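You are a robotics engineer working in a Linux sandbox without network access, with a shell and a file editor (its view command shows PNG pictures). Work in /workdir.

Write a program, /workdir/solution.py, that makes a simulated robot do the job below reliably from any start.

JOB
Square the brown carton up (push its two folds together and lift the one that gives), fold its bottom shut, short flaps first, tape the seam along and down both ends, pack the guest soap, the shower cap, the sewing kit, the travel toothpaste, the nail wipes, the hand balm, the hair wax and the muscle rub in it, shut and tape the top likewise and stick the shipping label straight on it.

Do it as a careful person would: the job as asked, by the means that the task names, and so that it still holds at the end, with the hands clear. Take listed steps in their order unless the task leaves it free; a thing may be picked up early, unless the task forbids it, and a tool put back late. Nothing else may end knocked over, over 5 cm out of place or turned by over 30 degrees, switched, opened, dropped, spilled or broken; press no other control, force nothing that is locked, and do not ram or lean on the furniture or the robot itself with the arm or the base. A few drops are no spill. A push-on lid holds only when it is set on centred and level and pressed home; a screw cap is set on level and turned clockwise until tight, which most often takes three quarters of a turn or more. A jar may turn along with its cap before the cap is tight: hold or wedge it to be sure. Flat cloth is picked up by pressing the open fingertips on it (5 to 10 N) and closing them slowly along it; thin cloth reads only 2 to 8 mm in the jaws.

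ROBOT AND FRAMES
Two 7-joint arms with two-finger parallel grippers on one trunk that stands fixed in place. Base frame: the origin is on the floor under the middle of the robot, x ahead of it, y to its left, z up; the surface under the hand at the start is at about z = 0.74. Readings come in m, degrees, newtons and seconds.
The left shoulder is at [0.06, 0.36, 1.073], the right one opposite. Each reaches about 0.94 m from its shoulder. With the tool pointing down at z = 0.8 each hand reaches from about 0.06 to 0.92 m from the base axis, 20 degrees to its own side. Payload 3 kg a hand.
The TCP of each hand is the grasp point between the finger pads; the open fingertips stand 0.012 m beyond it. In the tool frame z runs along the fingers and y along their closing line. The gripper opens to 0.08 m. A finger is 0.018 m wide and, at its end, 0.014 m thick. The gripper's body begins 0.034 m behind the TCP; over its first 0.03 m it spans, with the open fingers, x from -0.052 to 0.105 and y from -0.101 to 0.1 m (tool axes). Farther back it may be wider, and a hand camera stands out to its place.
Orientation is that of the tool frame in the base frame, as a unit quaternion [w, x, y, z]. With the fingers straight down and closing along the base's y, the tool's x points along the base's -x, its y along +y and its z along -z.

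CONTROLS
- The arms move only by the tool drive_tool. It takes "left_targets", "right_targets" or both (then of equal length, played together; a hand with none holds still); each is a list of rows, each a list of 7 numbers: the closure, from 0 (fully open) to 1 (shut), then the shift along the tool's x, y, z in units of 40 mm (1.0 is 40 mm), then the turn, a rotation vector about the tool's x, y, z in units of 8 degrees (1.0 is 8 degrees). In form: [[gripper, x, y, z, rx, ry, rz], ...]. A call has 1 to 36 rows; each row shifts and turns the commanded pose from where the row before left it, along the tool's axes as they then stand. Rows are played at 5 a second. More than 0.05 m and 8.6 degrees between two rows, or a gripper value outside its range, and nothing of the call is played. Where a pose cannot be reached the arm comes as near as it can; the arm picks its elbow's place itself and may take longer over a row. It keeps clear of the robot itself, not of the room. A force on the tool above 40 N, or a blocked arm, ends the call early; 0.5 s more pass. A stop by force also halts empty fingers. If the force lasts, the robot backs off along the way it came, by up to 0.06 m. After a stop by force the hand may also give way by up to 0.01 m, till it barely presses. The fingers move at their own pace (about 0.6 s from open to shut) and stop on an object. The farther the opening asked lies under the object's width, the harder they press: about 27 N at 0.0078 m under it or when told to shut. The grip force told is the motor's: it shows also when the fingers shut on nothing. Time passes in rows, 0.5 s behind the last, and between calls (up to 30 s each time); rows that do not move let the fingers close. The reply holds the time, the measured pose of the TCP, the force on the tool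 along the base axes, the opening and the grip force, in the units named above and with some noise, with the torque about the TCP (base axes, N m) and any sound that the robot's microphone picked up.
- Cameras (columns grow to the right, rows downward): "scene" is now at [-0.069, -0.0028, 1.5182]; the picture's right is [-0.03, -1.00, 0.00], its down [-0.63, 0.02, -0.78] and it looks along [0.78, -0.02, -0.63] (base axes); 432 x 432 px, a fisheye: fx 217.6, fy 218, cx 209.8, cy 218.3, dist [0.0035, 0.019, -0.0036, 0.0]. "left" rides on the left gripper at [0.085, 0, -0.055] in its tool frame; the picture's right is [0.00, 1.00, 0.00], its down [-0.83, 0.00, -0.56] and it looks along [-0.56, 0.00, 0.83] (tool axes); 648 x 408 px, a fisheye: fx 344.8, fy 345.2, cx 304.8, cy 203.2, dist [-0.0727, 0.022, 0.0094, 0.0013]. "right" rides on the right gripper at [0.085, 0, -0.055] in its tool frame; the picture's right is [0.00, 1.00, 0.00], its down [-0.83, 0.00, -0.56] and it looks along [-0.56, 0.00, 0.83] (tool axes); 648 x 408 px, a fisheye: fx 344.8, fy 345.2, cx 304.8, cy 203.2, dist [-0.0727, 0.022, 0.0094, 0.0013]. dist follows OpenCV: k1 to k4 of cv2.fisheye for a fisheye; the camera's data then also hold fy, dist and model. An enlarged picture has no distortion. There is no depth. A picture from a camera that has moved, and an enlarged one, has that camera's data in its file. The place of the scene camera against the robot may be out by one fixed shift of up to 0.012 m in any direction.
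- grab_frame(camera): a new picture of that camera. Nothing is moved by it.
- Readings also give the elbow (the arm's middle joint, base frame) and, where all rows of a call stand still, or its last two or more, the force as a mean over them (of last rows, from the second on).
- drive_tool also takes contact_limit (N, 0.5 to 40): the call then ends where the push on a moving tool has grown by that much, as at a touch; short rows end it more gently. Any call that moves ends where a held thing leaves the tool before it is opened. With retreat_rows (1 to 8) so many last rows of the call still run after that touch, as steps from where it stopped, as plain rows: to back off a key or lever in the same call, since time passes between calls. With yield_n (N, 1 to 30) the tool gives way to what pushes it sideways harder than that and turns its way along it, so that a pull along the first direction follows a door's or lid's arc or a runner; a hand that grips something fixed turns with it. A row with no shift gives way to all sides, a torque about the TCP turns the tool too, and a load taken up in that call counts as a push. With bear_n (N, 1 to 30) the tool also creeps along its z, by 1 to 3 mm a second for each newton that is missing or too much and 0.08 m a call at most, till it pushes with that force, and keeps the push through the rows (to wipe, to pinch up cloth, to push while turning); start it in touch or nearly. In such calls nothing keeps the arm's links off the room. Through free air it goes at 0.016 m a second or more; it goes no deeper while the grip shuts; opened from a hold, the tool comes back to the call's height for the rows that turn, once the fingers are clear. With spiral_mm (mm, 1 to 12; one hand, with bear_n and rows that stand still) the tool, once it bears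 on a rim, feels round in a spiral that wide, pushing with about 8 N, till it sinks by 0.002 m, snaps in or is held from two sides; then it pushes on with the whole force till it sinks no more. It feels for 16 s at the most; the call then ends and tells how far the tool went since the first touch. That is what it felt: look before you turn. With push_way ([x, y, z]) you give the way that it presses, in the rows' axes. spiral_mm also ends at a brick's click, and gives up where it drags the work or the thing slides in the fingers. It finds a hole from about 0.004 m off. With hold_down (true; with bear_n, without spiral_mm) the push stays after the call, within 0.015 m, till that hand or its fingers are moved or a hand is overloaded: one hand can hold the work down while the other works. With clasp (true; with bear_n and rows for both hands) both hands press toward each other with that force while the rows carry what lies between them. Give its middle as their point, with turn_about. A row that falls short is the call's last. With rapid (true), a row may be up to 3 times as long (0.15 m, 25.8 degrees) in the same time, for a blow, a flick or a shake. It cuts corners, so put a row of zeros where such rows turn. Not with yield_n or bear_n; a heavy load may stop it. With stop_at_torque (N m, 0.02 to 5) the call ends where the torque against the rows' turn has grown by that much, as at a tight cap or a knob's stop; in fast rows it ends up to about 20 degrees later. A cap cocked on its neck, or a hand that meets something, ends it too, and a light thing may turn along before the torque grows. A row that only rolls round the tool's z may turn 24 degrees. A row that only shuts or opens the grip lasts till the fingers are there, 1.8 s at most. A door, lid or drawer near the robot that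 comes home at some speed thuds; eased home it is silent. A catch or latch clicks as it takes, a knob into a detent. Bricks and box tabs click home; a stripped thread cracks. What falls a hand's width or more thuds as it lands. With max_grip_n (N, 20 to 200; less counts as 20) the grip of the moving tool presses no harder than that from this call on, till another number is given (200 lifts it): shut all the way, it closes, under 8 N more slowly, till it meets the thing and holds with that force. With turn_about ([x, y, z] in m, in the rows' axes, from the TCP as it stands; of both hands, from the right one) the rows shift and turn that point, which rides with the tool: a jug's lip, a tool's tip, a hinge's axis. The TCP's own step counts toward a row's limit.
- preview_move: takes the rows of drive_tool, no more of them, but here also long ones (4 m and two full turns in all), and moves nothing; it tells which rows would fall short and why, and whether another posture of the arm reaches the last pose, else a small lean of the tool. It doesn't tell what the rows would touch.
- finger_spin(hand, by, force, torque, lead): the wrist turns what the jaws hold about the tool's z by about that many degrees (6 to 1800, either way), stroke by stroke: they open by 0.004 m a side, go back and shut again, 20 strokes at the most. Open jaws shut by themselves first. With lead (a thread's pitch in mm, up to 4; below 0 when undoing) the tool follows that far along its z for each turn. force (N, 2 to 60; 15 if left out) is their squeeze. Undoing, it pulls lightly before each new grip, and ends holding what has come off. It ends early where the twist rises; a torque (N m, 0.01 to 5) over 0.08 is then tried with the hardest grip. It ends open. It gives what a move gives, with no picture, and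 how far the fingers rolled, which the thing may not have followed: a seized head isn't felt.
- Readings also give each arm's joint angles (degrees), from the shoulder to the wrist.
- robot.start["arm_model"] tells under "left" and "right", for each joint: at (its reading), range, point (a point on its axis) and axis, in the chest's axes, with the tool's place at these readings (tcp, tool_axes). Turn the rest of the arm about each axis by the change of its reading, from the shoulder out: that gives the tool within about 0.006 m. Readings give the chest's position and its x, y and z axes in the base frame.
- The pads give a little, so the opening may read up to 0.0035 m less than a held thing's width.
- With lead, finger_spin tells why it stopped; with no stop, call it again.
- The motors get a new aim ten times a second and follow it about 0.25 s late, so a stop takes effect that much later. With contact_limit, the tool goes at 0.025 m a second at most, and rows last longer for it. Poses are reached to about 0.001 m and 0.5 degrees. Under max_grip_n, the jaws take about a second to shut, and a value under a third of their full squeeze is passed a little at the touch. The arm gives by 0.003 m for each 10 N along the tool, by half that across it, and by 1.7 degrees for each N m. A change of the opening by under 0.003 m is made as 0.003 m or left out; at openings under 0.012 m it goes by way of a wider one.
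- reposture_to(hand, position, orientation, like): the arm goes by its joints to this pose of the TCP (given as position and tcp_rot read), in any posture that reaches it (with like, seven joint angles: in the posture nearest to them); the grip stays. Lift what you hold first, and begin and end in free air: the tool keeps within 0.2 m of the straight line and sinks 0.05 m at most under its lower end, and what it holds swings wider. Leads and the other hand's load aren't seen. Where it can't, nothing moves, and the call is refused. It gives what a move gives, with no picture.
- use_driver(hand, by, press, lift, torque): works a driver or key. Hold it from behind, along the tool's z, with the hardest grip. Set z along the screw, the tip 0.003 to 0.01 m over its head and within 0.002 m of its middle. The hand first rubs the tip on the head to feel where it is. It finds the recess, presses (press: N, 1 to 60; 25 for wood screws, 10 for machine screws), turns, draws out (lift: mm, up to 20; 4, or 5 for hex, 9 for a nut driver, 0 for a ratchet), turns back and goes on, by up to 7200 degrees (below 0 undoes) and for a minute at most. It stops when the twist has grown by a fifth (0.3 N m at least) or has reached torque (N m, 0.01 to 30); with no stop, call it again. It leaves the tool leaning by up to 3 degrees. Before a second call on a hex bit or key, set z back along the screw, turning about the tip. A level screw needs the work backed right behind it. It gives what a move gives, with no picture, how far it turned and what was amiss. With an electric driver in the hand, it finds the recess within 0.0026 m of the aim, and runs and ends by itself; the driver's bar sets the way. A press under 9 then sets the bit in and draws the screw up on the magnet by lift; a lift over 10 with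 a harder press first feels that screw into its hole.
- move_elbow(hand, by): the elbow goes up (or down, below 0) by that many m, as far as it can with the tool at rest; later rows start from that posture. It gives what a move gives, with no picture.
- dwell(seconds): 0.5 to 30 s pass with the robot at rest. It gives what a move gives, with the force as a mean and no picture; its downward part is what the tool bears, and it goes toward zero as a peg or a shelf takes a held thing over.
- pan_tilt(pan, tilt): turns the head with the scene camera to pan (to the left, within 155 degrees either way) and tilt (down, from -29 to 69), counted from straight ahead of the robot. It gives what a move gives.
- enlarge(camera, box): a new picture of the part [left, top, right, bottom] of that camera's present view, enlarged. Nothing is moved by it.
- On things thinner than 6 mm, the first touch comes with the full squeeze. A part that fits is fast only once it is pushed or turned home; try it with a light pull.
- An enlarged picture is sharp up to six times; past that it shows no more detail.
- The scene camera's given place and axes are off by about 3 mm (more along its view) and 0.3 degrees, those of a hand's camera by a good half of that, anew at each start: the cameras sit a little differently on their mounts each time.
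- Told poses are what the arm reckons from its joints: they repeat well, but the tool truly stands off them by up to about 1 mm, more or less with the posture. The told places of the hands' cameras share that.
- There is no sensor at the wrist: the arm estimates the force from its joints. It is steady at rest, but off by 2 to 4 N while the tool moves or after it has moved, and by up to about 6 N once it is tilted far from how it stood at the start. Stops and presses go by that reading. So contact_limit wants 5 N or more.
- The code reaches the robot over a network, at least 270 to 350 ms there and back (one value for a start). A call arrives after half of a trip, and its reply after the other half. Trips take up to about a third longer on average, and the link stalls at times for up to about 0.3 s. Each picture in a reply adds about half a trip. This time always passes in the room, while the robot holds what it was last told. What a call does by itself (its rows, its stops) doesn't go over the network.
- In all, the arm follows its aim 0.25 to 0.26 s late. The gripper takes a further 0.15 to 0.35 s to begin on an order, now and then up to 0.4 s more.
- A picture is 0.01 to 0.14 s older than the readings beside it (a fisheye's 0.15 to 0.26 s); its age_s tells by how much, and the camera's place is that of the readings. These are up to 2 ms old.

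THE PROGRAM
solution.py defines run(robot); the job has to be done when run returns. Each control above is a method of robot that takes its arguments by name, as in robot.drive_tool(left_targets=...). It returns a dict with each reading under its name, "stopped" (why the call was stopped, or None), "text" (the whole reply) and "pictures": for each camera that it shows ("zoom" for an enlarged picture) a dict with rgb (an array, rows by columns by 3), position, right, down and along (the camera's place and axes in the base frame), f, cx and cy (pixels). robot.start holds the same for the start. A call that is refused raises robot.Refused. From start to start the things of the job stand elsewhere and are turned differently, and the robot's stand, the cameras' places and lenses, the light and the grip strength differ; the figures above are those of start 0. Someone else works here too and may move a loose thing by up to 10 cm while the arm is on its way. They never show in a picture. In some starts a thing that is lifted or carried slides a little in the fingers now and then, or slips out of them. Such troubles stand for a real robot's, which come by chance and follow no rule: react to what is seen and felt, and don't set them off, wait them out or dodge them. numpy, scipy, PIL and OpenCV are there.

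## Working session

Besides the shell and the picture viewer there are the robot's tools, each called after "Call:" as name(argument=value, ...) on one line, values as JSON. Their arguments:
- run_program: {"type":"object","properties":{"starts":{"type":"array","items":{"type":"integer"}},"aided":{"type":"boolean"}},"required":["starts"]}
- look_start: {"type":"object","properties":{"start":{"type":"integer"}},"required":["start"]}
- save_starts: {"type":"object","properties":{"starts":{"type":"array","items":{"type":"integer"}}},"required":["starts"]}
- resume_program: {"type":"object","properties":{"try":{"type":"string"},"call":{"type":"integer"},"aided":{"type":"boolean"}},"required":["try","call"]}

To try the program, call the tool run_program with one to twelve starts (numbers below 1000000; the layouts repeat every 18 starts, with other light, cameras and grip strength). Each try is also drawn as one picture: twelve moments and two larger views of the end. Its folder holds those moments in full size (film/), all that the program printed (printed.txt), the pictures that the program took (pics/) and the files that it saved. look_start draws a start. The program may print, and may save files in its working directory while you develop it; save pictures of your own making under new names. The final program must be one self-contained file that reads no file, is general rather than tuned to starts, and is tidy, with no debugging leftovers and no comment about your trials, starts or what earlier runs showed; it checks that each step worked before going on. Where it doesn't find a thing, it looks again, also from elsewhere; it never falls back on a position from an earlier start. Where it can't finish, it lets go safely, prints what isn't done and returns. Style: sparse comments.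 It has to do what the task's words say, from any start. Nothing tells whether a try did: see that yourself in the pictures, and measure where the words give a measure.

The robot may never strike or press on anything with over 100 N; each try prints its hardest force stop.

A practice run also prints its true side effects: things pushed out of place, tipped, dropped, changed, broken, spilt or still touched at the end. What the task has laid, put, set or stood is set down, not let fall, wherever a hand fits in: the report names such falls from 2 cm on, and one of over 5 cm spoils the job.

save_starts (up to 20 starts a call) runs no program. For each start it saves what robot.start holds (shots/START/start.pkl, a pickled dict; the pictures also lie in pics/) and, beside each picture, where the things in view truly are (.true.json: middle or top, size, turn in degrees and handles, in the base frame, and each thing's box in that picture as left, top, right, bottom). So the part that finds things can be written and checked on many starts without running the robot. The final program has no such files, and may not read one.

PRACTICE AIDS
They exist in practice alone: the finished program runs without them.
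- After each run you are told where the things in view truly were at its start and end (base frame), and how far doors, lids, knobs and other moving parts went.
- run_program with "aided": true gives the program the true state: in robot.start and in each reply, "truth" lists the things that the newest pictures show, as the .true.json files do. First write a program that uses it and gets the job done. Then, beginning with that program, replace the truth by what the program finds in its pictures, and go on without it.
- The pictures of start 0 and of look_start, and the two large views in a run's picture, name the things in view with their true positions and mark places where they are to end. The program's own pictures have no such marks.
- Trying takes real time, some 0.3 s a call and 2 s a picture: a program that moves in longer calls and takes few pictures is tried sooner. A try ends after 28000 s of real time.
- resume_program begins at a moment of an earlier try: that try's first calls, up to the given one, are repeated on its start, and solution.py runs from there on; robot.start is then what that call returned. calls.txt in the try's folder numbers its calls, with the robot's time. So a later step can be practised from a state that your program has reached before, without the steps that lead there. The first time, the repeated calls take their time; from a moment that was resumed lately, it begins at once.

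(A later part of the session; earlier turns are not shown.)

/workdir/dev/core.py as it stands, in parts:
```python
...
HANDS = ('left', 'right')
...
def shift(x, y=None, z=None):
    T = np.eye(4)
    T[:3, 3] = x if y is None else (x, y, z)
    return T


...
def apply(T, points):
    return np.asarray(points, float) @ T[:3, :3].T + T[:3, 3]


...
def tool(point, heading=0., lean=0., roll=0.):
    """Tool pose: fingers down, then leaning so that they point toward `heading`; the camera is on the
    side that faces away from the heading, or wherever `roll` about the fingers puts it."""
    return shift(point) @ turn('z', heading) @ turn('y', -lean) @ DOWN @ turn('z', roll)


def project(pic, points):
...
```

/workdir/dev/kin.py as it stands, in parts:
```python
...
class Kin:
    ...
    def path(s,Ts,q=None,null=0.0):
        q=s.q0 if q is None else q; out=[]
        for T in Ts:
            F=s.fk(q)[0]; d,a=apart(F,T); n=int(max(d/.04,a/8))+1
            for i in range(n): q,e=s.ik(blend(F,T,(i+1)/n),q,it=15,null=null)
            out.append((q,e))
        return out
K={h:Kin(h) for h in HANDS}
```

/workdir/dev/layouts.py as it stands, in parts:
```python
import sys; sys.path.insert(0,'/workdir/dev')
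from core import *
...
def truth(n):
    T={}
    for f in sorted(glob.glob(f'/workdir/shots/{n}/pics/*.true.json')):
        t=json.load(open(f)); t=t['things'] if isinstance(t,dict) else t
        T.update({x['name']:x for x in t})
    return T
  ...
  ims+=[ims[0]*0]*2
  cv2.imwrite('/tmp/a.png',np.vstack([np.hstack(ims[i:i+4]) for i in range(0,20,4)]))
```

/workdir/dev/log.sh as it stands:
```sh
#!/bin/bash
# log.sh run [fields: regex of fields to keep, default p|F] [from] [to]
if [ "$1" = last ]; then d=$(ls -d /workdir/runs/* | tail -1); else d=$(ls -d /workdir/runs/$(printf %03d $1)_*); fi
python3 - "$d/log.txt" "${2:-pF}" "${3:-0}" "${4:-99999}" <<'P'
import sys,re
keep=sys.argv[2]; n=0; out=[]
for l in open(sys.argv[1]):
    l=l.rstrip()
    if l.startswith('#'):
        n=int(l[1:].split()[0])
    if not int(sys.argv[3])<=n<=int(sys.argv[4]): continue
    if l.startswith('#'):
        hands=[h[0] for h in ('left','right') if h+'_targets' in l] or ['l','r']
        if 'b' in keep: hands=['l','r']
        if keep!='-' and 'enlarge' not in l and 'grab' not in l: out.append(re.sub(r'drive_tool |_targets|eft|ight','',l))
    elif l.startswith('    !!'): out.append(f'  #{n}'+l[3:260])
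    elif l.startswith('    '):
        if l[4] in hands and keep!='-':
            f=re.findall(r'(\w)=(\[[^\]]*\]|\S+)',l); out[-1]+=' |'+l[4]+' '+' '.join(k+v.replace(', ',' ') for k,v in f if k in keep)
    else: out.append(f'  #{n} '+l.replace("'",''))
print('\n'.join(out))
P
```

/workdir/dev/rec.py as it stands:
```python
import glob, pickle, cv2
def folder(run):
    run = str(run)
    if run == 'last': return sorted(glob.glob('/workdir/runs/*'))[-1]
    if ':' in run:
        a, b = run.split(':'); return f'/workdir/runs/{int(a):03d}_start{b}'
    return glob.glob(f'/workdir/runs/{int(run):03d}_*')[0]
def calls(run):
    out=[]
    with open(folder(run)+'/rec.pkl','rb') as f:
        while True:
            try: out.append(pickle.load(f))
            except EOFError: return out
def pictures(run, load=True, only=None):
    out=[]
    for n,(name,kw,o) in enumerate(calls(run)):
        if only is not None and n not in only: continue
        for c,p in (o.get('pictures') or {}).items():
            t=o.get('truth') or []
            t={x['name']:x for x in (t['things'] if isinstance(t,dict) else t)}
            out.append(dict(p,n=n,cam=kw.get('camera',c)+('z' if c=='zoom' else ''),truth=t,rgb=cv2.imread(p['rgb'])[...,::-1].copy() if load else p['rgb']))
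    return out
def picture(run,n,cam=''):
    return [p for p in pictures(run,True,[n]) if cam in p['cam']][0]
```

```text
truly, at the start (base frame, m): brown carton middle [0.672, -0.016, 0.742], turned -73.0 degrees; guest soap middle [0.849, 0.225, 0.753], turned 156.0 degrees; brown carton inside top [0.629, -0.029, 0.818], turned -73.0 degrees; shower cap middle [0.693, 0.198, 0.752], turned 118.0 degrees; sewing kit middle [0.907, -0.118, 0.751], turned 103.0 degrees; travel toothpaste middle [0.842, 0.075, 0.753], turned 1.0 degrees; nail wipes middle [0.945, 0.362, 0.755], turned -87.0 degrees; hand balm middle [0.609, 0.327, 0.758], turned -157.0 degrees; hair wax middle [0.786, 0.331, 0.758], turned 55.0 degrees; muscle rub middle [0.589, 0.177, 0.758], turned 53.0 degrees; shipping label middle [0.835, -0.527, 0.815], turned -102.0 degrees; brown carton back bottom flap middle [0.629, -0.185, 0.751], turned to 0.0 degrees (shut 90.0, open 0.0); brown carton front bottom flap middle [0.587, -0.041, 0.742], turned to 0.0 degrees (shut 90.0, open 0.0); brown carton left bottom flap middle [0.58, -0.006, 0.748], turned to 0.0 degrees (shut 90.0, open 0.0); brown carton back wall middle [0.714, -0.159, 0.751], turned to 178.0 degrees (shut 90.0, open 0.0); brown carton left wall middle [0.662, 0.018, 0.748], turned to 2.0 degrees (shut 90.0, open 0.0)
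truly, at the end (base frame, m): brown carton middle [0.672, -0.016, 0.742], turned -73.0 degrees; guest soap middle [0.849, 0.225, 0.753], turned 156.0 degrees; brown carton inside top [0.629, -0.029, 0.818], turned -73.0 degrees; shower cap middle [0.693, 0.198, 0.752], turned 118.0 degrees; sewing kit middle [0.907, -0.118, 0.751], turned 103.0 degrees; travel toothpaste middle [0.842, 0.075, 0.753], turned 1.0 degrees; nail wipes middle [0.945, 0.362, 0.755], turned -87.0 degrees; hand balm middle [0.609, 0.327, 0.758], turned -157.0 degrees; hair wax middle [0.786, 0.331, 0.758], turned 55.0 degrees; muscle rub middle [0.589, 0.177, 0.758], turned 53.0 degrees; shipping label middle [0.835, -0.527, 0.815], turned -102.0 degrees; brown carton left top flap middle [0.743, 0.042, 0.748], turned to 0.0 degrees (shut 90.0, open 0.0); brown carton front top flap middle [0.757, 0.01, 0.742], turned to 0.0 degrees (shut 90.0, open 0.0); brown carton left wall middle [0.662, 0.018, 0.748], turned to 2.0 degrees (shut 90.0, open 0.0); label feeder middle [0.861, -0.533, 0.777], turned -102.0 degrees; brown carton back top flap middle [0.8, -0.134, 0.751], turned to 0.0 degrees (shut 90.0, open 0.0)
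truly, parts that move: brown carton back bottom flap turns from 90 (shut) to 0 (open) degrees: 0 at the start, 0 to 0 on the way, 0 at the end; brown carton front bottom flap turns from 90 (shut) to 0 (open) degrees: 0 at the start, 0 to 0 on the way, 0 at the end; brown carton left bottom flap turns from 90 (shut) to 0 (open) degrees: 0 at the start, 0 to 0 on the way, 0 at the end; brown carton back wall turns from 90 (shut) to 0 (open) degrees: 178 at the start, 178 to 178 on the way, 178 at the end; brown carton left wall turns from 90 (shut) to 0 (open) degrees: 2 at the start, 2 to 2 on the way, 2 at the end; brown carton back top flap turns from 90 (shut) to 0 (open) degrees: 0 at the start, 0 to 0 on the way, 0 at the end; brown carton left top flap turns from 90 (shut) to 0 (open) degrees: 0 at the start, 0 to 0 on the way, 0 at the end; brown carton front top flap turns from 90 (shut) to 0 (open) degrees: 0 at the start, 0 to 0 on the way, 0 at the end

start 32: the program ran to its end; ended at 35 s after 24 calls; force stops 0; side effects: none; picture: runs/048_start32/film.png
truly, at the start (base frame, m): brown carton middle [0.662, -0.034, 0.742], turned -84.0 degrees; guest soap middle [0.663, 0.153, 0.753], turned -131.0 degrees; brown carton inside top [0.618, -0.038, 0.818], turned -84.0 degrees; shower cap middle [0.609, 0.262, 0.752], turned 168.0 degrees; sewing kit middle [0.708, 0.286, 0.751], turned -170.0 degrees; travel toothpaste middle [0.856, 0.126, 0.753], turned -102.0 degrees; nail wipes middle [0.943, 0.253, 0.755], turned 122.0 degrees; hand balm middle [0.761, 0.188, 0.758], turned 153.0 degrees; hair wax middle [0.854, 0.035, 0.758], turned -90.0 degrees; muscle rub middle [0.829, 0.35, 0.758], turned 151.0 degrees; shipping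 label middle [0.678, -0.53, 0.815], turned -75.0 degrees; brown carton back bottom flap middle [0.588, -0.192, 0.751], turned to 0.0 degrees (shut 90.0, open 0.0); brown carton back wall middle [0.677, -0.183, 0.751], turned to 178.0 degrees (shut 90.0, open 0.0); brown carton front bottom flap middle [0.574, -0.043, 0.742], turned to 0.0 degrees (shut 90.0, open 0.0); brown carton left bottom flap middle [0.574, -0.007, 0.748], turned to 0.0 degrees (shut 90.0, open 0.0); brown carton left wall middle [0.659, 0.001, 0.748], turned to 2.0 degrees (shut 90.0, open 0.0)
truly, at the end (base frame, m): guest soap middle [0.663, 0.153, 0.753], turned -131.0 degrees; brown carton inside top [0.618, -0.038, 0.818], turned -84.0 degrees; shower cap middle [0.609, 0.262, 0.752], turned 168.0 degrees; sewing kit middle [0.708, 0.286, 0.751], turned -170.0 degrees; travel toothpaste middle [0.856, 0.126, 0.753], turned -102.0 degrees; nail wipes middle [0.943, 0.253, 0.755], turned 122.0 degrees; hand balm middle [0.761, 0.188, 0.758], turned 153.0 degrees; hair wax middle [0.854, 0.035, 0.758], turned -90.0 degrees; muscle rub middle [0.829, 0.35, 0.758], turned 151.0 degrees; shipping label middle [0.678, -0.53, 0.815], turned -75.0 degrees; brown carton left top flap middle [0.743, 0.01, 0.748], turned to 0.0 degrees (shut 90.0, open 0.0); brown carton front top flap middle [0.751, -0.025, 0.742], turned to 0.0 degrees (shut 90.0, open 0.0); brown carton left wall middle [0.659, 0.001, 0.748], turned to 2.0 degrees (shut 90.0, open 0.0); label feeder middle [0.703, -0.523, 0.777], turned -75.0 degrees; brown carton back top flap middle [0.765, -0.174, 0.751], turned to 0.0 degrees (shut 90.0, open 0.0); brown carton left bottom flap middle [0.574, -0.007, 0.748], turned to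 0.0 degrees (shut 90.0, open 0.0)
truly, parts that move: brown carton back bottom flap turns from 90 (shut) to 0 (open) degrees: 0 at the start, 0 to 0 on the way, 0 at the end; brown carton back wall turns from 90 (shut) to 0 (open) degrees: 178 at the start, 178 to 178 on the way, 178 at the end; brown carton front bottom flap turns from 90 (shut) to 0 (open) degrees: 0 at the start, 0 to 0 on the way, 0 at the end; brown carton left bottom flap turns from 90 (shut) to 0 (open) degrees: 0 at the start, 0 to 0 on the way, 0 at the end; brown carton left wall turns from 90 (shut) to 0 (open) degrees: 2 at the start, 2 to 2 on the way, 2 at the end; brown carton back top flap turns from 90 (shut) to 0 (open) degrees: 0 at the start, 0 to 0 on the way, 0 at the end; brown carton left top flap turns from 90 (shut) to 0 (open) degrees: 0 at the start, 0 to 0 on the way, 0 at the end; brown carton right bottom flap turns from 90 (shut) to 0 (open) degrees: -0 at the start, -0 to -0 on the way, -0 at the end

start 33: the program ran to its end; ended at 32 s after 24 calls; force stops 0; side effects: none; picture: runs/048_start33/film.png
truly, at the start (base frame, m): brown carton middle [0.705, -0.065, 0.742], turned -90.0 degrees; guest soap middle [0.602, 0.321, 0.753], turned 15.0 degrees; brown carton inside top [0.66, -0.065, 0.818], turned -90.0 degrees; shower cap middle [0.634, 0.139, 0.752], turned -28.0 degrees; sewing kit middle [0.875, 0.023, 0.751], turned -6.0 degrees; travel toothpaste middle [0.794, 0.102, 0.753], turned 138.0 degrees; nail wipes middle [0.844, 0.279, 0.755], turned -67.0 degrees; hand balm middle [0.752, 0.306, 0.758], turned 24.0 degrees; hair wax middle [0.703, 0.209, 0.758], turned -179.0 degrees; muscle rub middle [0.685, 0.286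, 0.758], turned 72.0 degrees; shipping label middle [0.795, -0.555, 0.815], turned -90.0 degrees; brown carton back bottom flap middle [0.616, -0.215, 0.751], turned to 0.0 degrees (shut 90.0, open 0.0); brown carton back wall middle [0.705, -0.215, 0.751], turned to 178.0 degrees (shut 90.0, open 0.0); red tape gun middle [0.719, -0.421, 0.769], turned 2.0 degrees; brown carton back top flap middle [0.794, -0.215, 0.751], turned to 0.0 degrees (shut 90.0, open 0.0); brown carton front bottom flap middle [0.616, -0.065, 0.742], turned to 0.0 degrees (shut 90.0, open 0.0)
truly, at the end (base frame, m): brown carton middle [0.705, -0.065, 0.742], turned -90.0 degrees; guest soap middle [0.602, 0.321, 0.753], turned 15.0 degrees; brown carton inside top [0.66, -0.065, 0.818], turned -90.0 degrees; shower cap middle [0.634, 0.139, 0.752], turned -28.0 degrees; sewing kit middle [0.875, 0.023, 0.751], turned -6.0 degrees; travel toothpaste middle [0.794, 0.102, 0.753], turned 138.0 degrees; nail wipes middle [0.844, 0.279, 0.755], turned -67.0 degrees; hand balm middle [0.752, 0.306, 0.758], turned 24.0 degrees; hair wax middle [0.703, 0.209, 0.758], turned -179.0 degrees; muscle rub middle [0.685, 0.286, 0.758], turned 72.0 degrees; shipping label middle [0.795, -0.555, 0.815], turned -90.0 degrees; brown carton left top flap middle [0.79, -0.03, 0.748], turned to 0.0 degrees (shut 90.0, open 0.0); brown carton front top flap middle [0.794, -0.065, 0.742], turned to 0.0 degrees (shut 90.0, open 0.0); brown carton left wall middle [0.705, -0.03, 0.748], turned to 2.0 degrees (shut 90.0, open 0.0); label feeder middle [0.821, -0.555, 0.777], turned -90.0 degrees; brown carton left bottom flap middle [0.62, -0.03, 0.748], turned to 0.0 degrees (shut 90.0, open 0.0)
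truly, parts that move: brown carton back bottom flap turns from 90 (shut) to 0 (open) degrees: 0 at the start, 0 to 0 on the way, 0 at the end; brown carton back wall turns from 90 (shut) to 0 (open) degrees: 178 at the start, 178 to 178 on the way, 178 at the end; brown carton back top flap turns from 90 (shut) to 0 (open) degrees: 0 at the start, 0 to 0 on the way, 0 at the end; brown carton front bottom flap turns from 90 (shut) to 0 (open) degrees: 0 at the start, 0 to 0 on the way, 0 at the end; brown carton left bottom flap turns from 90 (shut) to 0 (open) degrees: 0 at the start, 0 to 0 on the way, 0 at the end; brown carton left wall turns from 90 (shut) to 0 (open) degrees: 2 at the start, 2 to 2 on the way, 2 at the end; brown carton left top flap turns from 90 (shut) to 0 (open) degrees: 0 at the start, 0 to 0 on the way, 0 at the end; brown carton right bottom flap turns from 90 (shut) to 0 (open) degrees: -0 at the start, -0 to -0 on the way, -0 at the end
```

```bash
cd /workdir/runs; for d in 048_*; do echo $d $(stat -c '%y' $d/p/000_scene.png $d/log.txt | cut -c12-19) $(tail -1 $d/calls.txt); done
```

```text
048_start22 18:12:00 18:13:07 24 34.7 s grab_frame
048_start23 18:12:41 18:13:36 24 36.5 s grab_frame
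048_start24 18:12:40 18:13:31 24 32.8 s grab_frame
048_start25 18:12:45 18:13:37 24 33.6 s grab_frame
048_start26 18:11:19 18:12:29 22 35.0 s grab_frame
048_start27 18:11:57 18:13:03 22 33.4 s grab_frame
048_start28 18:11:19 18:12:16 22 26.3 s grab_frame
048_start29 18:12:44 18:12:56 6 6.5 s grab_frame
048_start30 18:11:21 18:12:29 22 33.5 s grab_frame
048_start31 18:11:57 18:13:01 22 31.9 s grab_frame
048_start32 18:11:23 18:12:35 24 34.2 s grab_frame
048_start33 18:12:06 18:13:11 24 31.7 s grab_frame
```

```bash
cd /workdir/dev
python3 - <<'E'
import sys; sys.path.insert(0,'/workdir/dev')
from rec import *
import numpy as np
ims=[]
for s in range(18,34):
    run=f"{47 if s<22 else 48}:{s}"
    p=picture(run,3); im=cv2.resize(p['rgb'][...,::-1],None,fx=.72,fy=.72,interpolation=cv2.INTER_AREA).copy()
    cv2.putText(im,str(s),(3,14),0,.5,(0,255,255)); ims.append(im)
cv2.imwrite('/tmp/a.png',np.vstack([np.hstack(ims[i:i+4]) for i in range(0,16,4)]))
E
```

```text
(no output)
```

View /tmp/a.png

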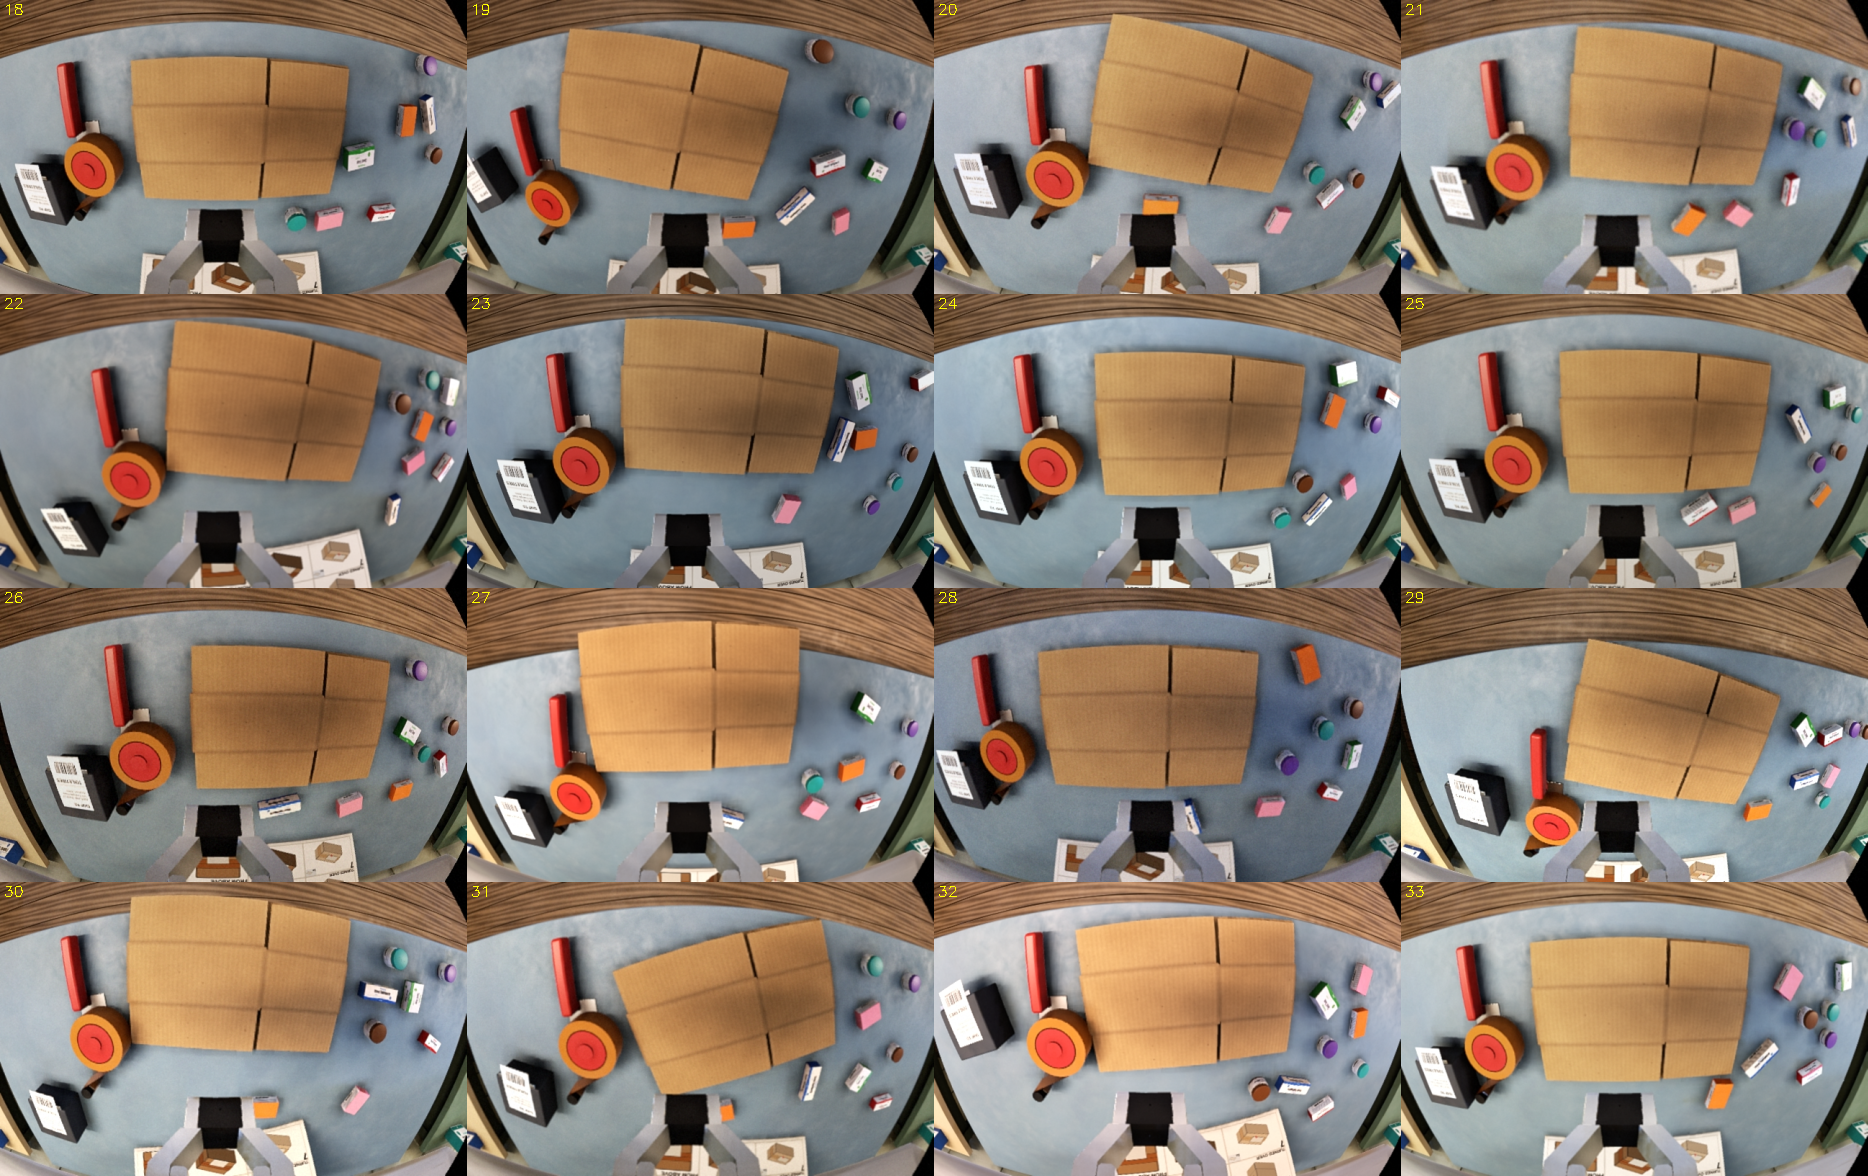

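```bash
cd /workdir/dev; grep -h '!!' ../runs/0[34]*/log.txt | sed -E 's/[0-9]+(\.[0-9]+)?/N/g' | cut -c1-260 | sort | uniq -c | sort -rn | head -20; python3 - <<'E'
import sys; sys.path.insert(0,'/workdir/dev')
from rec import *
import numpy as np
p=picture('48:32',3); print({k:(v if k not in('rgb','truth') else '') for k,v in p.items()})
c=calls('48:32'); print(c[1][2].keys()); print(c[1][2]['text'])
E
```

```text
     90     !! heard: rip
     41     !! heard: rip, rip
     24     !! heard: snap
     24     !! heard: rip, rip, rip
      6     !! heard: rip, snap, rip, rip
      6     !! heard: rip, rip, snap, rip
      2     !! stopped in row N (right hand): the force on the tool passed its limit at N N (the readings are from after the stop); the commanded pose is now the measured one
      2     !! heard: snap, rip
      1     !! stopped in row N (right hand): the force on the tool passed its limit at N N (the readings are from after the stop) (hand on the other arm); the commanded pose is now the measured one
      1     !! stopped in row N (left hand): the force on the tool passed its limit at N N (the readings are from after the stop) (hand on the other arm); the commanded pose is now the measured one
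      1     !! right hand out of reach, approached as far as the arm can: row N (row N: the arm is stretched; short by N m and N degrees)
      1     !! left hand out of reach, approached as far as the arm can: row N (row N: the arm is stretched; short by N m and N degrees)
      1     !! left hand out of reach, approached as far as the arm can: row N (row N: joint N at its end (N is at the shoulder); short by N m and N degrees)
{'position': array([ 0.5675, -0.1809,  1.1315]), 'right': array([-0.0045,  1.    , -0.0048]), 'down': array([0.9249, 0.006 , 0.3801]), 'along': array([ 0.3802, -0.0028, -0.9249]), 'f': 344.8, 'cx': 304.8, 'cy': 203.2, 'fy': 345.2, 'dist': array([-0.0727,  0.022 ,  0.0094,  0.0013]), 'model': 'fisheye', 'age_s': 0.205, 'rgb': '', 'n': 3, 'cam': 'right', 'truth': ''}
dict_keys(['stopped', 'text', 't', 'left_position', 'left_tcp_rot', 'left_force', 'left_ft_torque', 'left_width', 'left_gripper_force', 'left_joint angles', 'left_elbow', 'right_position', 'right_tcp_rot', 'right_force', 'right_ft_torque', 'right_width', 'right_gripper_force', 'right_joint angles', 'right_elbow', "left joints allow a turn about the tool's z of", "right joints allow a turn about the tool's z of", 'chest position', 'chest axes', 'head pan, tilt', 'truth', 'pictures'])
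t: 1.6
left_position: [0.62, 0.3299, 1.0597]
left_tcp_rot: [-0.105, 0.002, 0.994, -0.001]
left_force: [1.7, 0.6, -0.5]
left_ft_torque: [-0.14, 0.06, 0.0]
left_width: 0.0
left_gripper_force: 33.6
left_joint angles: [2.1, 9.9, 0.9, 105.4, 0.6, 76.8, 2.5]
left_elbow: [0.195, 0.3539, 1.3699]
right_position: [0.6395, -0.1803, 1.0601]
right_tcp_rot: [-0.104, -0.002, 0.995, -0.002]
right_force: [-1.0, 1.0, -0.7]
right_ft_torque: [-0.22, 0.05, 0.03]
right_width: 0.0
right_gripper_force: 33.7
right_joint angles: [12.6, 17.8, 4.2, 94.5, 1.9, 79.3, 16.0]
right_elbow: [0.2289, -0.316, 1.349]
left joints allow a turn about the tool's z of: [210.0, -110.0]
right joints allow a turn about the tool's z of: [100.0, -230.0]
chest position: [0.0001, -0.0, 1.0733]
chest axes: [[1.0, 0.0, 0.0], [0.0, 1.0, 0.0], [0.0, 0.0, 1.0]]
head pan, tilt: [4.4, 34.6]
```

```bash
cd /workdir/dev; for r in 40 41 42; do echo run $r; ls ../runs/0${r}_*; ./log.sh $r pw 205 214 | cut -c1-200; done; python3 - <<'E'
import sys; sys.path.insert(0,'/workdir/dev')
from kin import *
np.set_printoptions(precision=1,suppress=True)
for h in HANDS:
    print(h,K[h].rng.T, K[h].q0)
    s=1 if h=='left' else -1
    for p in ([.6,0,.85],[.7,0,.85],[.65,.36*s,.8],[.6,.6*s,.8]):
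        print(p,[ (hd, K[h].path([tool(p,hd*k/3) for k in range(4)])[-1][0][6].round()) for hd in (-200,-180,-90,0,90,180,200)])
E
```

```text
run 40
calls.txt
film
film.png
log.txt
p
pics
printed.txt
rec.pkl
solution.py
#205 t=396.4 r=6 |r p[0.7893 0.0032 1.0382] w0.0219
#206 t=398.9 r=8 |r p[0.7642 0.0046 1.0386] w0.0219
  #206 !! heard: rip
  #207 >> {left T: 90.0, left wall: 87.5, front T: 90.3, back T: 90.3} {carton: ([0.651, 0.09, 0.792], 1.0, 90)}
#209 t=403.6 l=13 |l p[0.6582 0.0711 0.8695] w0.0578
#210 t=405.7 l=6 |l p[0.6586 0.0705 0.8595] w0.0578
  #211 >> {front T: 90.3, right T: 90.0, back T: 90.3, left T: 90.0} {carton: ([0.651, 0.09, 0.792], 1.0, 90)}
#213 t=410.8 r=15 |r p[0.6743 0.0062 1.0409] w0.0219
  #213 !! heard: rip, rip
  #214 >> {front T: 90.3, right T: 90.0, back T: 90.3, left T: 90.0, front B: 90.1} {carton: ([0.651, 0.09, 0.792], 1.0, 90)}
run 41
calls.txt
film
film.png
log.txt
p
pics
printed.txt
rec.pkl
solution.py
#205 t=393.9 r=2 |r p[0.8068 0.0028 0.9278] w0.0
  #205 >> -0.039
#206 t=395.2 r=2 |r p[0.8064 0.0028 0.9343] w0.0
  #206 >> -0.0325
#207 t=396.5 r=2 |r p[0.807 0.0022 0.941] w0.0
  #207 >> -0.026
#208 t=397.8 r=2 |r p[0.8069 0.0023 0.947] w0.0
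  #208 >> -0.0195
#209 t=399.1 r=2 |r p[0.8066 0.0022 0.9538] w0.0
  #209 >> -0.013
#210 t=400.5 r=2 |r p[0.8069 0.0023 0.9604] w0.0
  #210 >> -0.0065
#211 t=401.9 r=2 |r p[0.8068 0.0026 0.9662] w0.0
  #211 >> -0.0
#212 t=404.6 r=8 |r p[0.8013 0.0024 0.9796] w0.0
#213 t=406.7 r=6 |r p[0.7885 0.0031 0.9745] w0.0
#214 t=409.2 r=8 |r p[0.7638 0.0036 0.9742] w0.0
run 42
calls.txt
film
film.png
log.txt
p
printed.txt
rec.pkl
solution.py
#205 t=393.9 r=2 |r p[0.8087 0.0024 0.987] w0.0221
  #205 >> -0.039
#206 t=395.2 r=2 |r p[0.8088 0.0025 0.9939] w0.0221
  #206 !! heard: rip
  #206 >> -0.0325
#207 t=396.5 r=2 |r p[0.809 0.0027 1.0] w0.0221
  #207 >> -0.026
#208 t=397.8 r=2 |r p[0.8089 0.0026 1.0063] w0.0221
  #208 >> -0.0195
#209 t=399.2 r=2 |r p[0.8089 0.0026 1.0127] w0.0221
  #209 !! heard: rip
  #209 >> -0.013
#210 t=400.5 r=2 |r p[0.8087 0.0027 1.019] w0.0221
  #210 >> -0.0065
#211 t=401.8 r=2 |r p[0.8088 0.0026 1.0262] w0.0221
  #211 >> -0.0
#212 t=404.3 r=8 |r p[0.8024 0.0027 1.0385] w0.0219
#213 t=406.4 r=6 |r p[0.7894 0.0034 1.0383] w0.0219
  #213 !! heard: rip
#214 t=408.9 r=8 |r p[0.7645 0.0043 1.0382] w0.0219
  #214 !! heard: rip
left [[-164.  -99. -164.    6. -164.  -33. -209.]
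 [ 164.   99.  164.  174.  164.  179.  119.]] [ 13.4  -9.4   5.1 128.2   0.9  61.1  17.9]
[0.6, 0, 0.85] [(-200, np.float64(-142.0)), (-180, np.float64(-124.0)), (-90, np.float64(-42.0)), (0, np.float64(39.0)), (90, np.float64(119.0)), (180, np.float64(119.0)), (200, np.float64(119.0))]
[0.7, 0, 0.85] [(-200, np.float64(-152.0)), (-180, np.float64(-133.0)), (-90, np.float64(-50.0)), (0, np.float64(33.0)), (90, np.float64(115.0)), (180, np.float64(119.0)), (200, np.float64(119.0))]
[0.65, 0.36, 0.8] [(-200, np.float64(-175.0)), (-180, np.float64(-158.0)), (-90, np.float64(-79.0)), (0, np.float64(-1.0)), (90, np.float64(76.0)), (180, np.float64(119.0)), (200, np.float64(119.0))]
[0.6, 0.6, 0.8] [(-200, np.float64(-204.0)), (-180, np.float64(-187.0)), (-90, np.float64(-109.0)), (0, np.float64(-31.0)), (90, np.float64(47.0)), (180, np.float64(119.0)), (200, np.float64(119.0))]
right [[-164.  -99. -164.    6. -164.  -33. -209.]
 [ 164.   99.  164.  174.  164.  179.  119.]] [ 12.7   1.    4.3 117.2  -0.1  61.8  17. ]
[0.6, 0, 0.85] [(-200, np.float64(119.0)), (-180, np.float64(119.0)), (-90, np.float64(119.0)), (0, np.float64(38.0)), (90, np.float64(-43.0)), (180, np.float64(-124.0)), (200, np.float64(-143.0))]
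[0.7, 0, 0.85] [(-200, np.float64(119.0)), (-180, np.float64(119.0)), (-90, np.float64(115.0)), (0, np.float64(33.0)), (90, np.float64(-50.0)), (180, np.float64(-134.0)), (200, np.float64(-152.0))]
[0.65, -0.36, 0.8] [(-200, np.float64(119.0)), (-180, np.float64(119.0)), (-90, np.float64(77.0)), (0, np.float64(-1.0)), (90, np.float64(-79.0)), (180, np.float64(-157.0)), (200, np.float64(-175.0))]
[0.6, -0.6, 0.8] [(-200, np.float64(119.0)), (-180, np.float64(119.0)), (-90, np.float64(48.0)), (0, np.float64(-30.0)), (90, np.float64(-108.0)), (180, np.float64(-186.0)), (200, np.float64(-203.0))]
```

```bash
cd /workdir/dev; cat > t1.py <<'E'
import sys; sys.path.insert(0,'/workdir/dev')
from core import *
from rec import *
import time
RUNS=[f"{47 if s<22 else 48}:{s}" for s in range(18,34)]
def tones(p):
    g=np.log(cv2.GaussianBlur(p['rgb'].astype(np.float32),(0,0),.7)+12)
    return np.dstack([g[...,0]-g[...,2], g[...,1]-(g[...,0]+g[...,2])/2, g.mean(2)])
def model(p):
    t=tones(p)
    blue=(t[...,0]<-.1)&(abs(t[...,1])<.12)&(t[...,2]>3.9)
    base=np.median(t[blue],0)
    local=np.broadcast_to(base,t.shape)
    for tol in (.16,.09):
        d=t-local
        m=((np.hypot(d[...,0],1.5*d[...,1])<tol)&(abs(d[...,2])<.8)).astype(np.float32)
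        m=cv2.erode(m,np.ones((5,5)))
        small=lambda x: cv2.resize(cv2.GaussianBlur(cv2.resize(x,None,fx=1/6,fy=1/6,interpolation=cv2.INTER_AREA),(0,0),4),t.shape[1::-1])
        local=(small(t*m[...,None])+.002*base)/(small(m)[...,None]+.002)
    return t,base,t-local
if __name__=='__main__':
    ims=[]
    for run,n in [(RUNS[i],n) for i,n in ((0,2),(4,5),(9,2),(10,5),(14,5),(14,3),(4,8),(14,8),(10,11),(9,14),(14,14),(12,16))]:
        p=picture(run,n); t0=time.time(); t,base,d=model(p); print(run,n,base.round(2),round(time.time()-t0,3))
        e=np.hypot(d[...,0],1.5*d[...,1])
        im=cv2.applyColorMap(np.uint8(np.clip(e/.3,0,1)*255),cv2.COLORMAP_VIRIDIS)
        ims.append(cv2.resize(np.hstack([p['rgb'][...,::-1],im]),None,fx=.5,fy=.5,interpolation=cv2.INTER_AREA))
    cv2.imwrite('/tmp/a.png',np.vstack([np.hstack(ims[i:i+3]) for i in range(0,12,3)]))
E
python3 t1.py
```

```text
47:18 2 [-0.18  0.02  4.94] 0.026
48:22 5 [-0.15 -0.    4.79] 0.017
48:27 2 [-0.18  0.02  5.01] 0.018
48:28 5 [-0.21 -0.    4.84] 0.022
48:32 5 [-0.17  0.03  5.05] 0.019
48:32 3 [-0.13 -0.01  5.06] 0.017
48:22 8 [-0.15 -0.01  4.71] 0.018
48:32 8 [-0.19  0.03  4.95] 0.02
48:28 11 [-0.26 -0.01  4.72] 0.019
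48:27 14 [-0.19  0.02  4.9 ] 0.017
48:32 14 [-0.2   0.03  5.1 ] 0.02
48:30 16 [-0.24  0.01  4.89] 0.018
```

View /tmp/a.png

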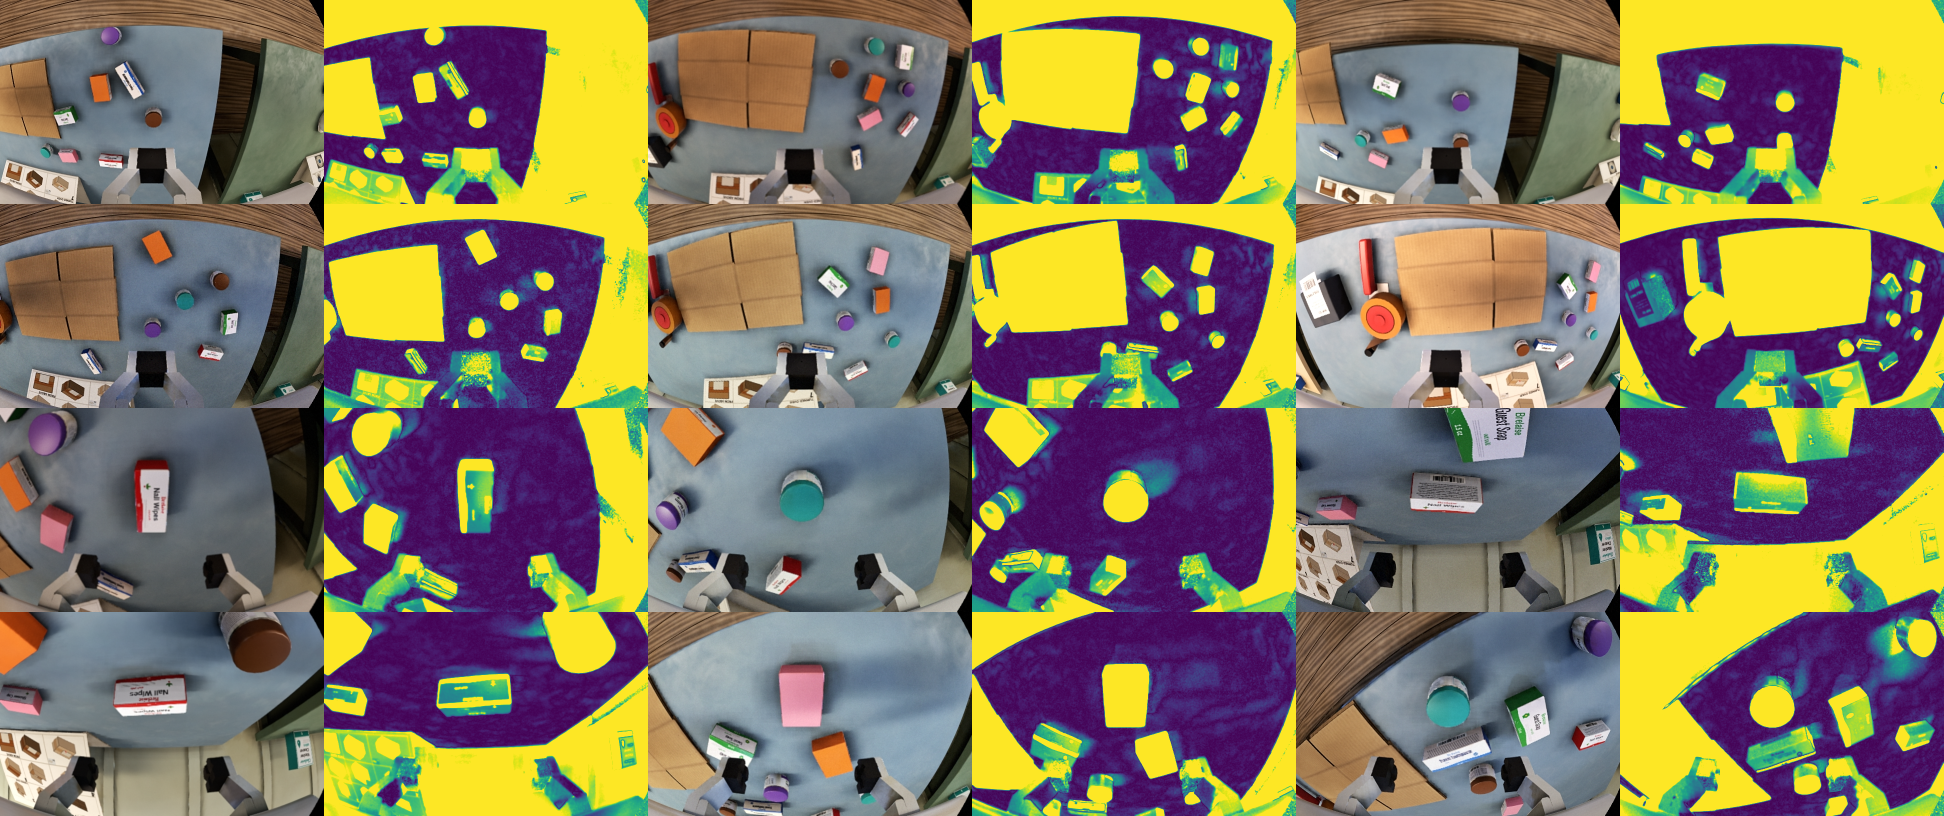

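```bash
cd /workdir/dev; cat > see.py <<'E'
TABLE = 0.74


def box_corners(size):
    return np.array([[x, y, z] for x in (-.5, .5) for y in (-.5, .5) for z in (-.5, .5)]) * size


def finger_corners(opening, side):
    return np.array([[x, side * (opening / 2 + y), z] for x in (-.012, .012)
                     for y, z in ((-.002, .014), (.016, .014), (-.002, -.012), (.031, -.034), (.006, -.034))])


class View:
    """A hand camera's picture, with its colours measured against those of the bare table."""

    def __init__(self, pic, pose, opening):
        self.pic = pic
        g = np.log(cv2.GaussianBlur(pic['rgb'].astype(np.float32), (0, 0), .7) + 12)
        tones = np.dstack([g[..., 0] - g[..., 2], g[..., 1] - (g[..., 0] + g[..., 2]) / 2, g.mean(2)])
        self.open = np.ones(g.shape[:2], np.uint8)
        body = np.array([[x, y, -.034] for x in (-.02, .032) for y in np.linspace(-.1, .1, 9)])
        for part in (finger_corners(opening, 1), finger_corners(opening, -1), body):
            cv2.fillConvexPoly(self.open, cv2.convexHull(np.int32(project(pic, apply(pose, part)))), 0)
        blue = (tones[..., 0] < -.08) & (abs(tones[..., 1]) < .12) & (tones[..., 2] > 3.9) & (self.open > 0)
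        base = np.median(tones[blue], 0) if blue.any() else np.float32([-.2, 0, 4.8])

        def smooth(x):
            small = cv2.resize(x, None, fx=1 / 6, fy=1 / 6, interpolation=cv2.INTER_AREA)
            return cv2.resize(cv2.GaussianBlur(small, (0, 0), 4), x.shape[1::-1])

        off = tones - base
        for tolerance in (.14, .08):
            bare = (np.hypot(off[..., 0], 1.5 * off[..., 1]) < tolerance) & (abs(off[..., 2] + .2) < .6)
            bare = cv2.erode(np.float32(bare) * self.open, np.ones((5, 5)))
            off = tones - (smooth(tones * bare[..., None]) + .002 * base) / (smooth(bare)[..., None] + .002)
        self.warm, self.green, self.light = off.transpose(2, 0, 1)
        self.tint = np.hypot(self.warm, 1.5 * self.green)
        odd = self.tint + .3 * np.maximum(self.light, 0) + .15 * np.clip(self.light, -.7, 0)
        odd += np.maximum(-self.light - .8, 0)
        self.thing = np.clip(odd / .06 - 2, -1, 1) * self.open

    def sample(self, layer, points):
        uv = np.float32(project(self.pic, points))
        return cv2.remap(np.float32(layer), uv[..., 0], uv[..., 1], cv2.INTER_LINEAR)
E
cat > t2.py <<'E'
import sys; sys.path.insert(0,'/workdir/dev')
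from core import *
from rec import *
exec(open('/workdir/dev/see.py').read())
RUNS=[f"{47 if s<22 else 48}:{s}" for s in range(18,34)]
def views(run, only=None):
    C=calls(run); out=[]; last=None
    for n,(name,kw,o) in enumerate(C):
        if 'left_position' in o: last=o
        if name=='grab_frame' and kw['camera']!='scene' and (only is None or n in only):
            h=kw['camera']; p=dict(o['pictures'][h]); p['rgb']=cv2.imread(p['rgb'])[...,::-1].copy()
            w,x,y,z=last[h+'_tcp_rot']; T=shift(last[h+'_position']); T[:3,:3]=Rotation.from_quat([x,y,z,w]).as_matrix()
            v=View(p,T,last[h+'_width']); v.n=n; v.hand=h; v.T=T; out.append(v)
    return out
def alltruth(run):
    T={}
    for name,kw,o in calls(run):
        t=o.get('truth') or []; T.update({x['name']:x for x in (t['things'] if isinstance(t,dict) else t)})
    return T
if __name__=='__main__':
    ims=[]
    for run in RUNS:
        V=views(run,(2,3,5,6))
        X,Y=np.meshgrid(np.arange(1.1,.44,-.003),np.arange(.65,-.8,-.003),indexing='ij')
        P=np.dstack([X,Y,X*0+.752])
        E=np.array([v.sample(v.thing,P) for v in V])
        m=np.where((E<-.2).any(0),0,np.where((E>0).any(0),255,128)).astype(np.uint8); cv2.putText(m,run,(3,14),0,.5,100); ims.append(m)
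    cv2.imwrite('/tmp/a.png',np.vstack([np.hstack(ims[i:i+4]) for i in range(0,16,4)]))
E
python3 t2.py
```

```text
(no output)
```

View /tmp/a.png

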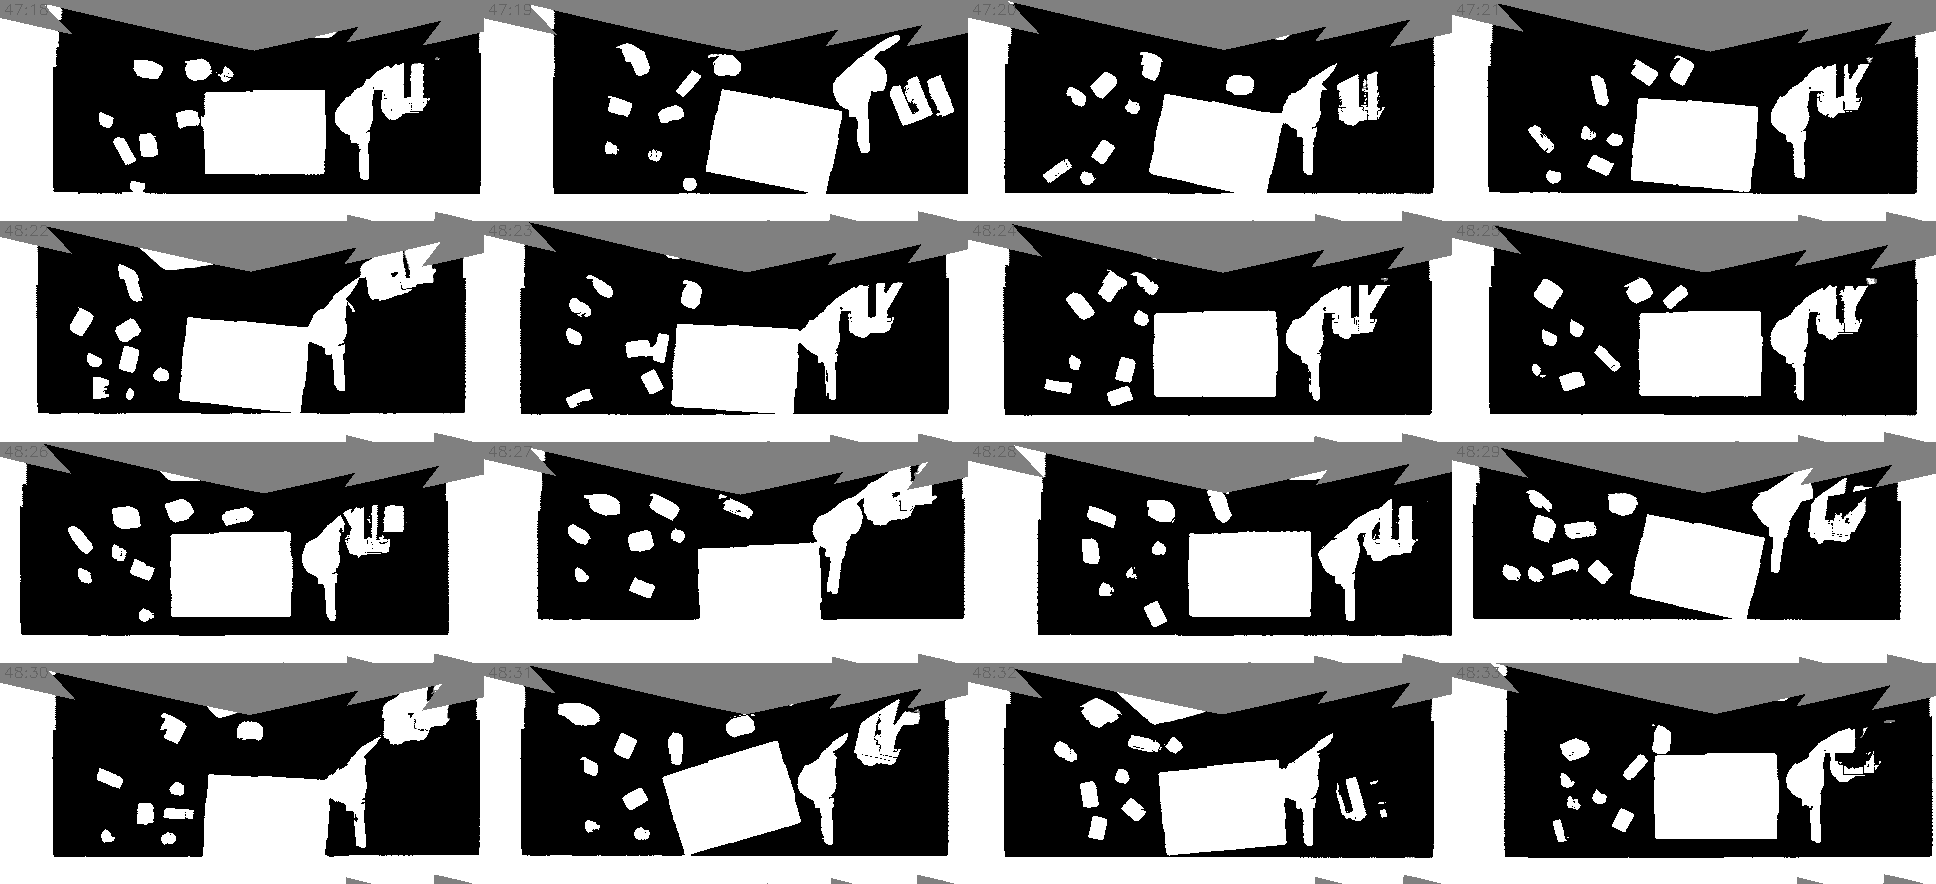

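```bash
cd /workdir/dev; python3 - <<'E'
s=open('see.py').read()
s=s.replace("""        body = np.array([[x, y, -.034] for x in (-.02, .032) for y in np.linspace(-.1, .1, 9)])
        for part in (finger_corners(opening, 1), finger_corners(opening, -1), body):
""","""        body = [box_corners([.05, .02, 0]) + [0, y, -.034] for y in np.linspace(-.09, .09, 10)]
        for part in [finger_corners(opening, 1), finger_corners(opening, -1)] + body:
""")
open('see.py','w').write(s)
E
cat > t3.py <<'E'
from t2 import *
ims=[]
for run,n in [('48:28',2),('48:28',5),('48:33',5),('48:32',6),('48:22',2),('48:25',2)]:
    v=views(run,[n])[0]
    e=np.uint8(np.dstack([np.clip(-v.thing,0,1)*120,np.clip(v.thing,0,1)*255,np.clip(v.thing,0,1)*255]))
    ims.append(np.hstack([v.pic['rgb'][...,::-1],e])[:,:])
cv2.imwrite('/tmp/a.png',cv2.resize(np.vstack([np.hstack(ims[i:i+2]) for i in range(0,6,2)]),None,fx=.75,fy=.75,interpolation=cv2.INTER_AREA))
E
python3 t3.py
```

```text
(no output)
```

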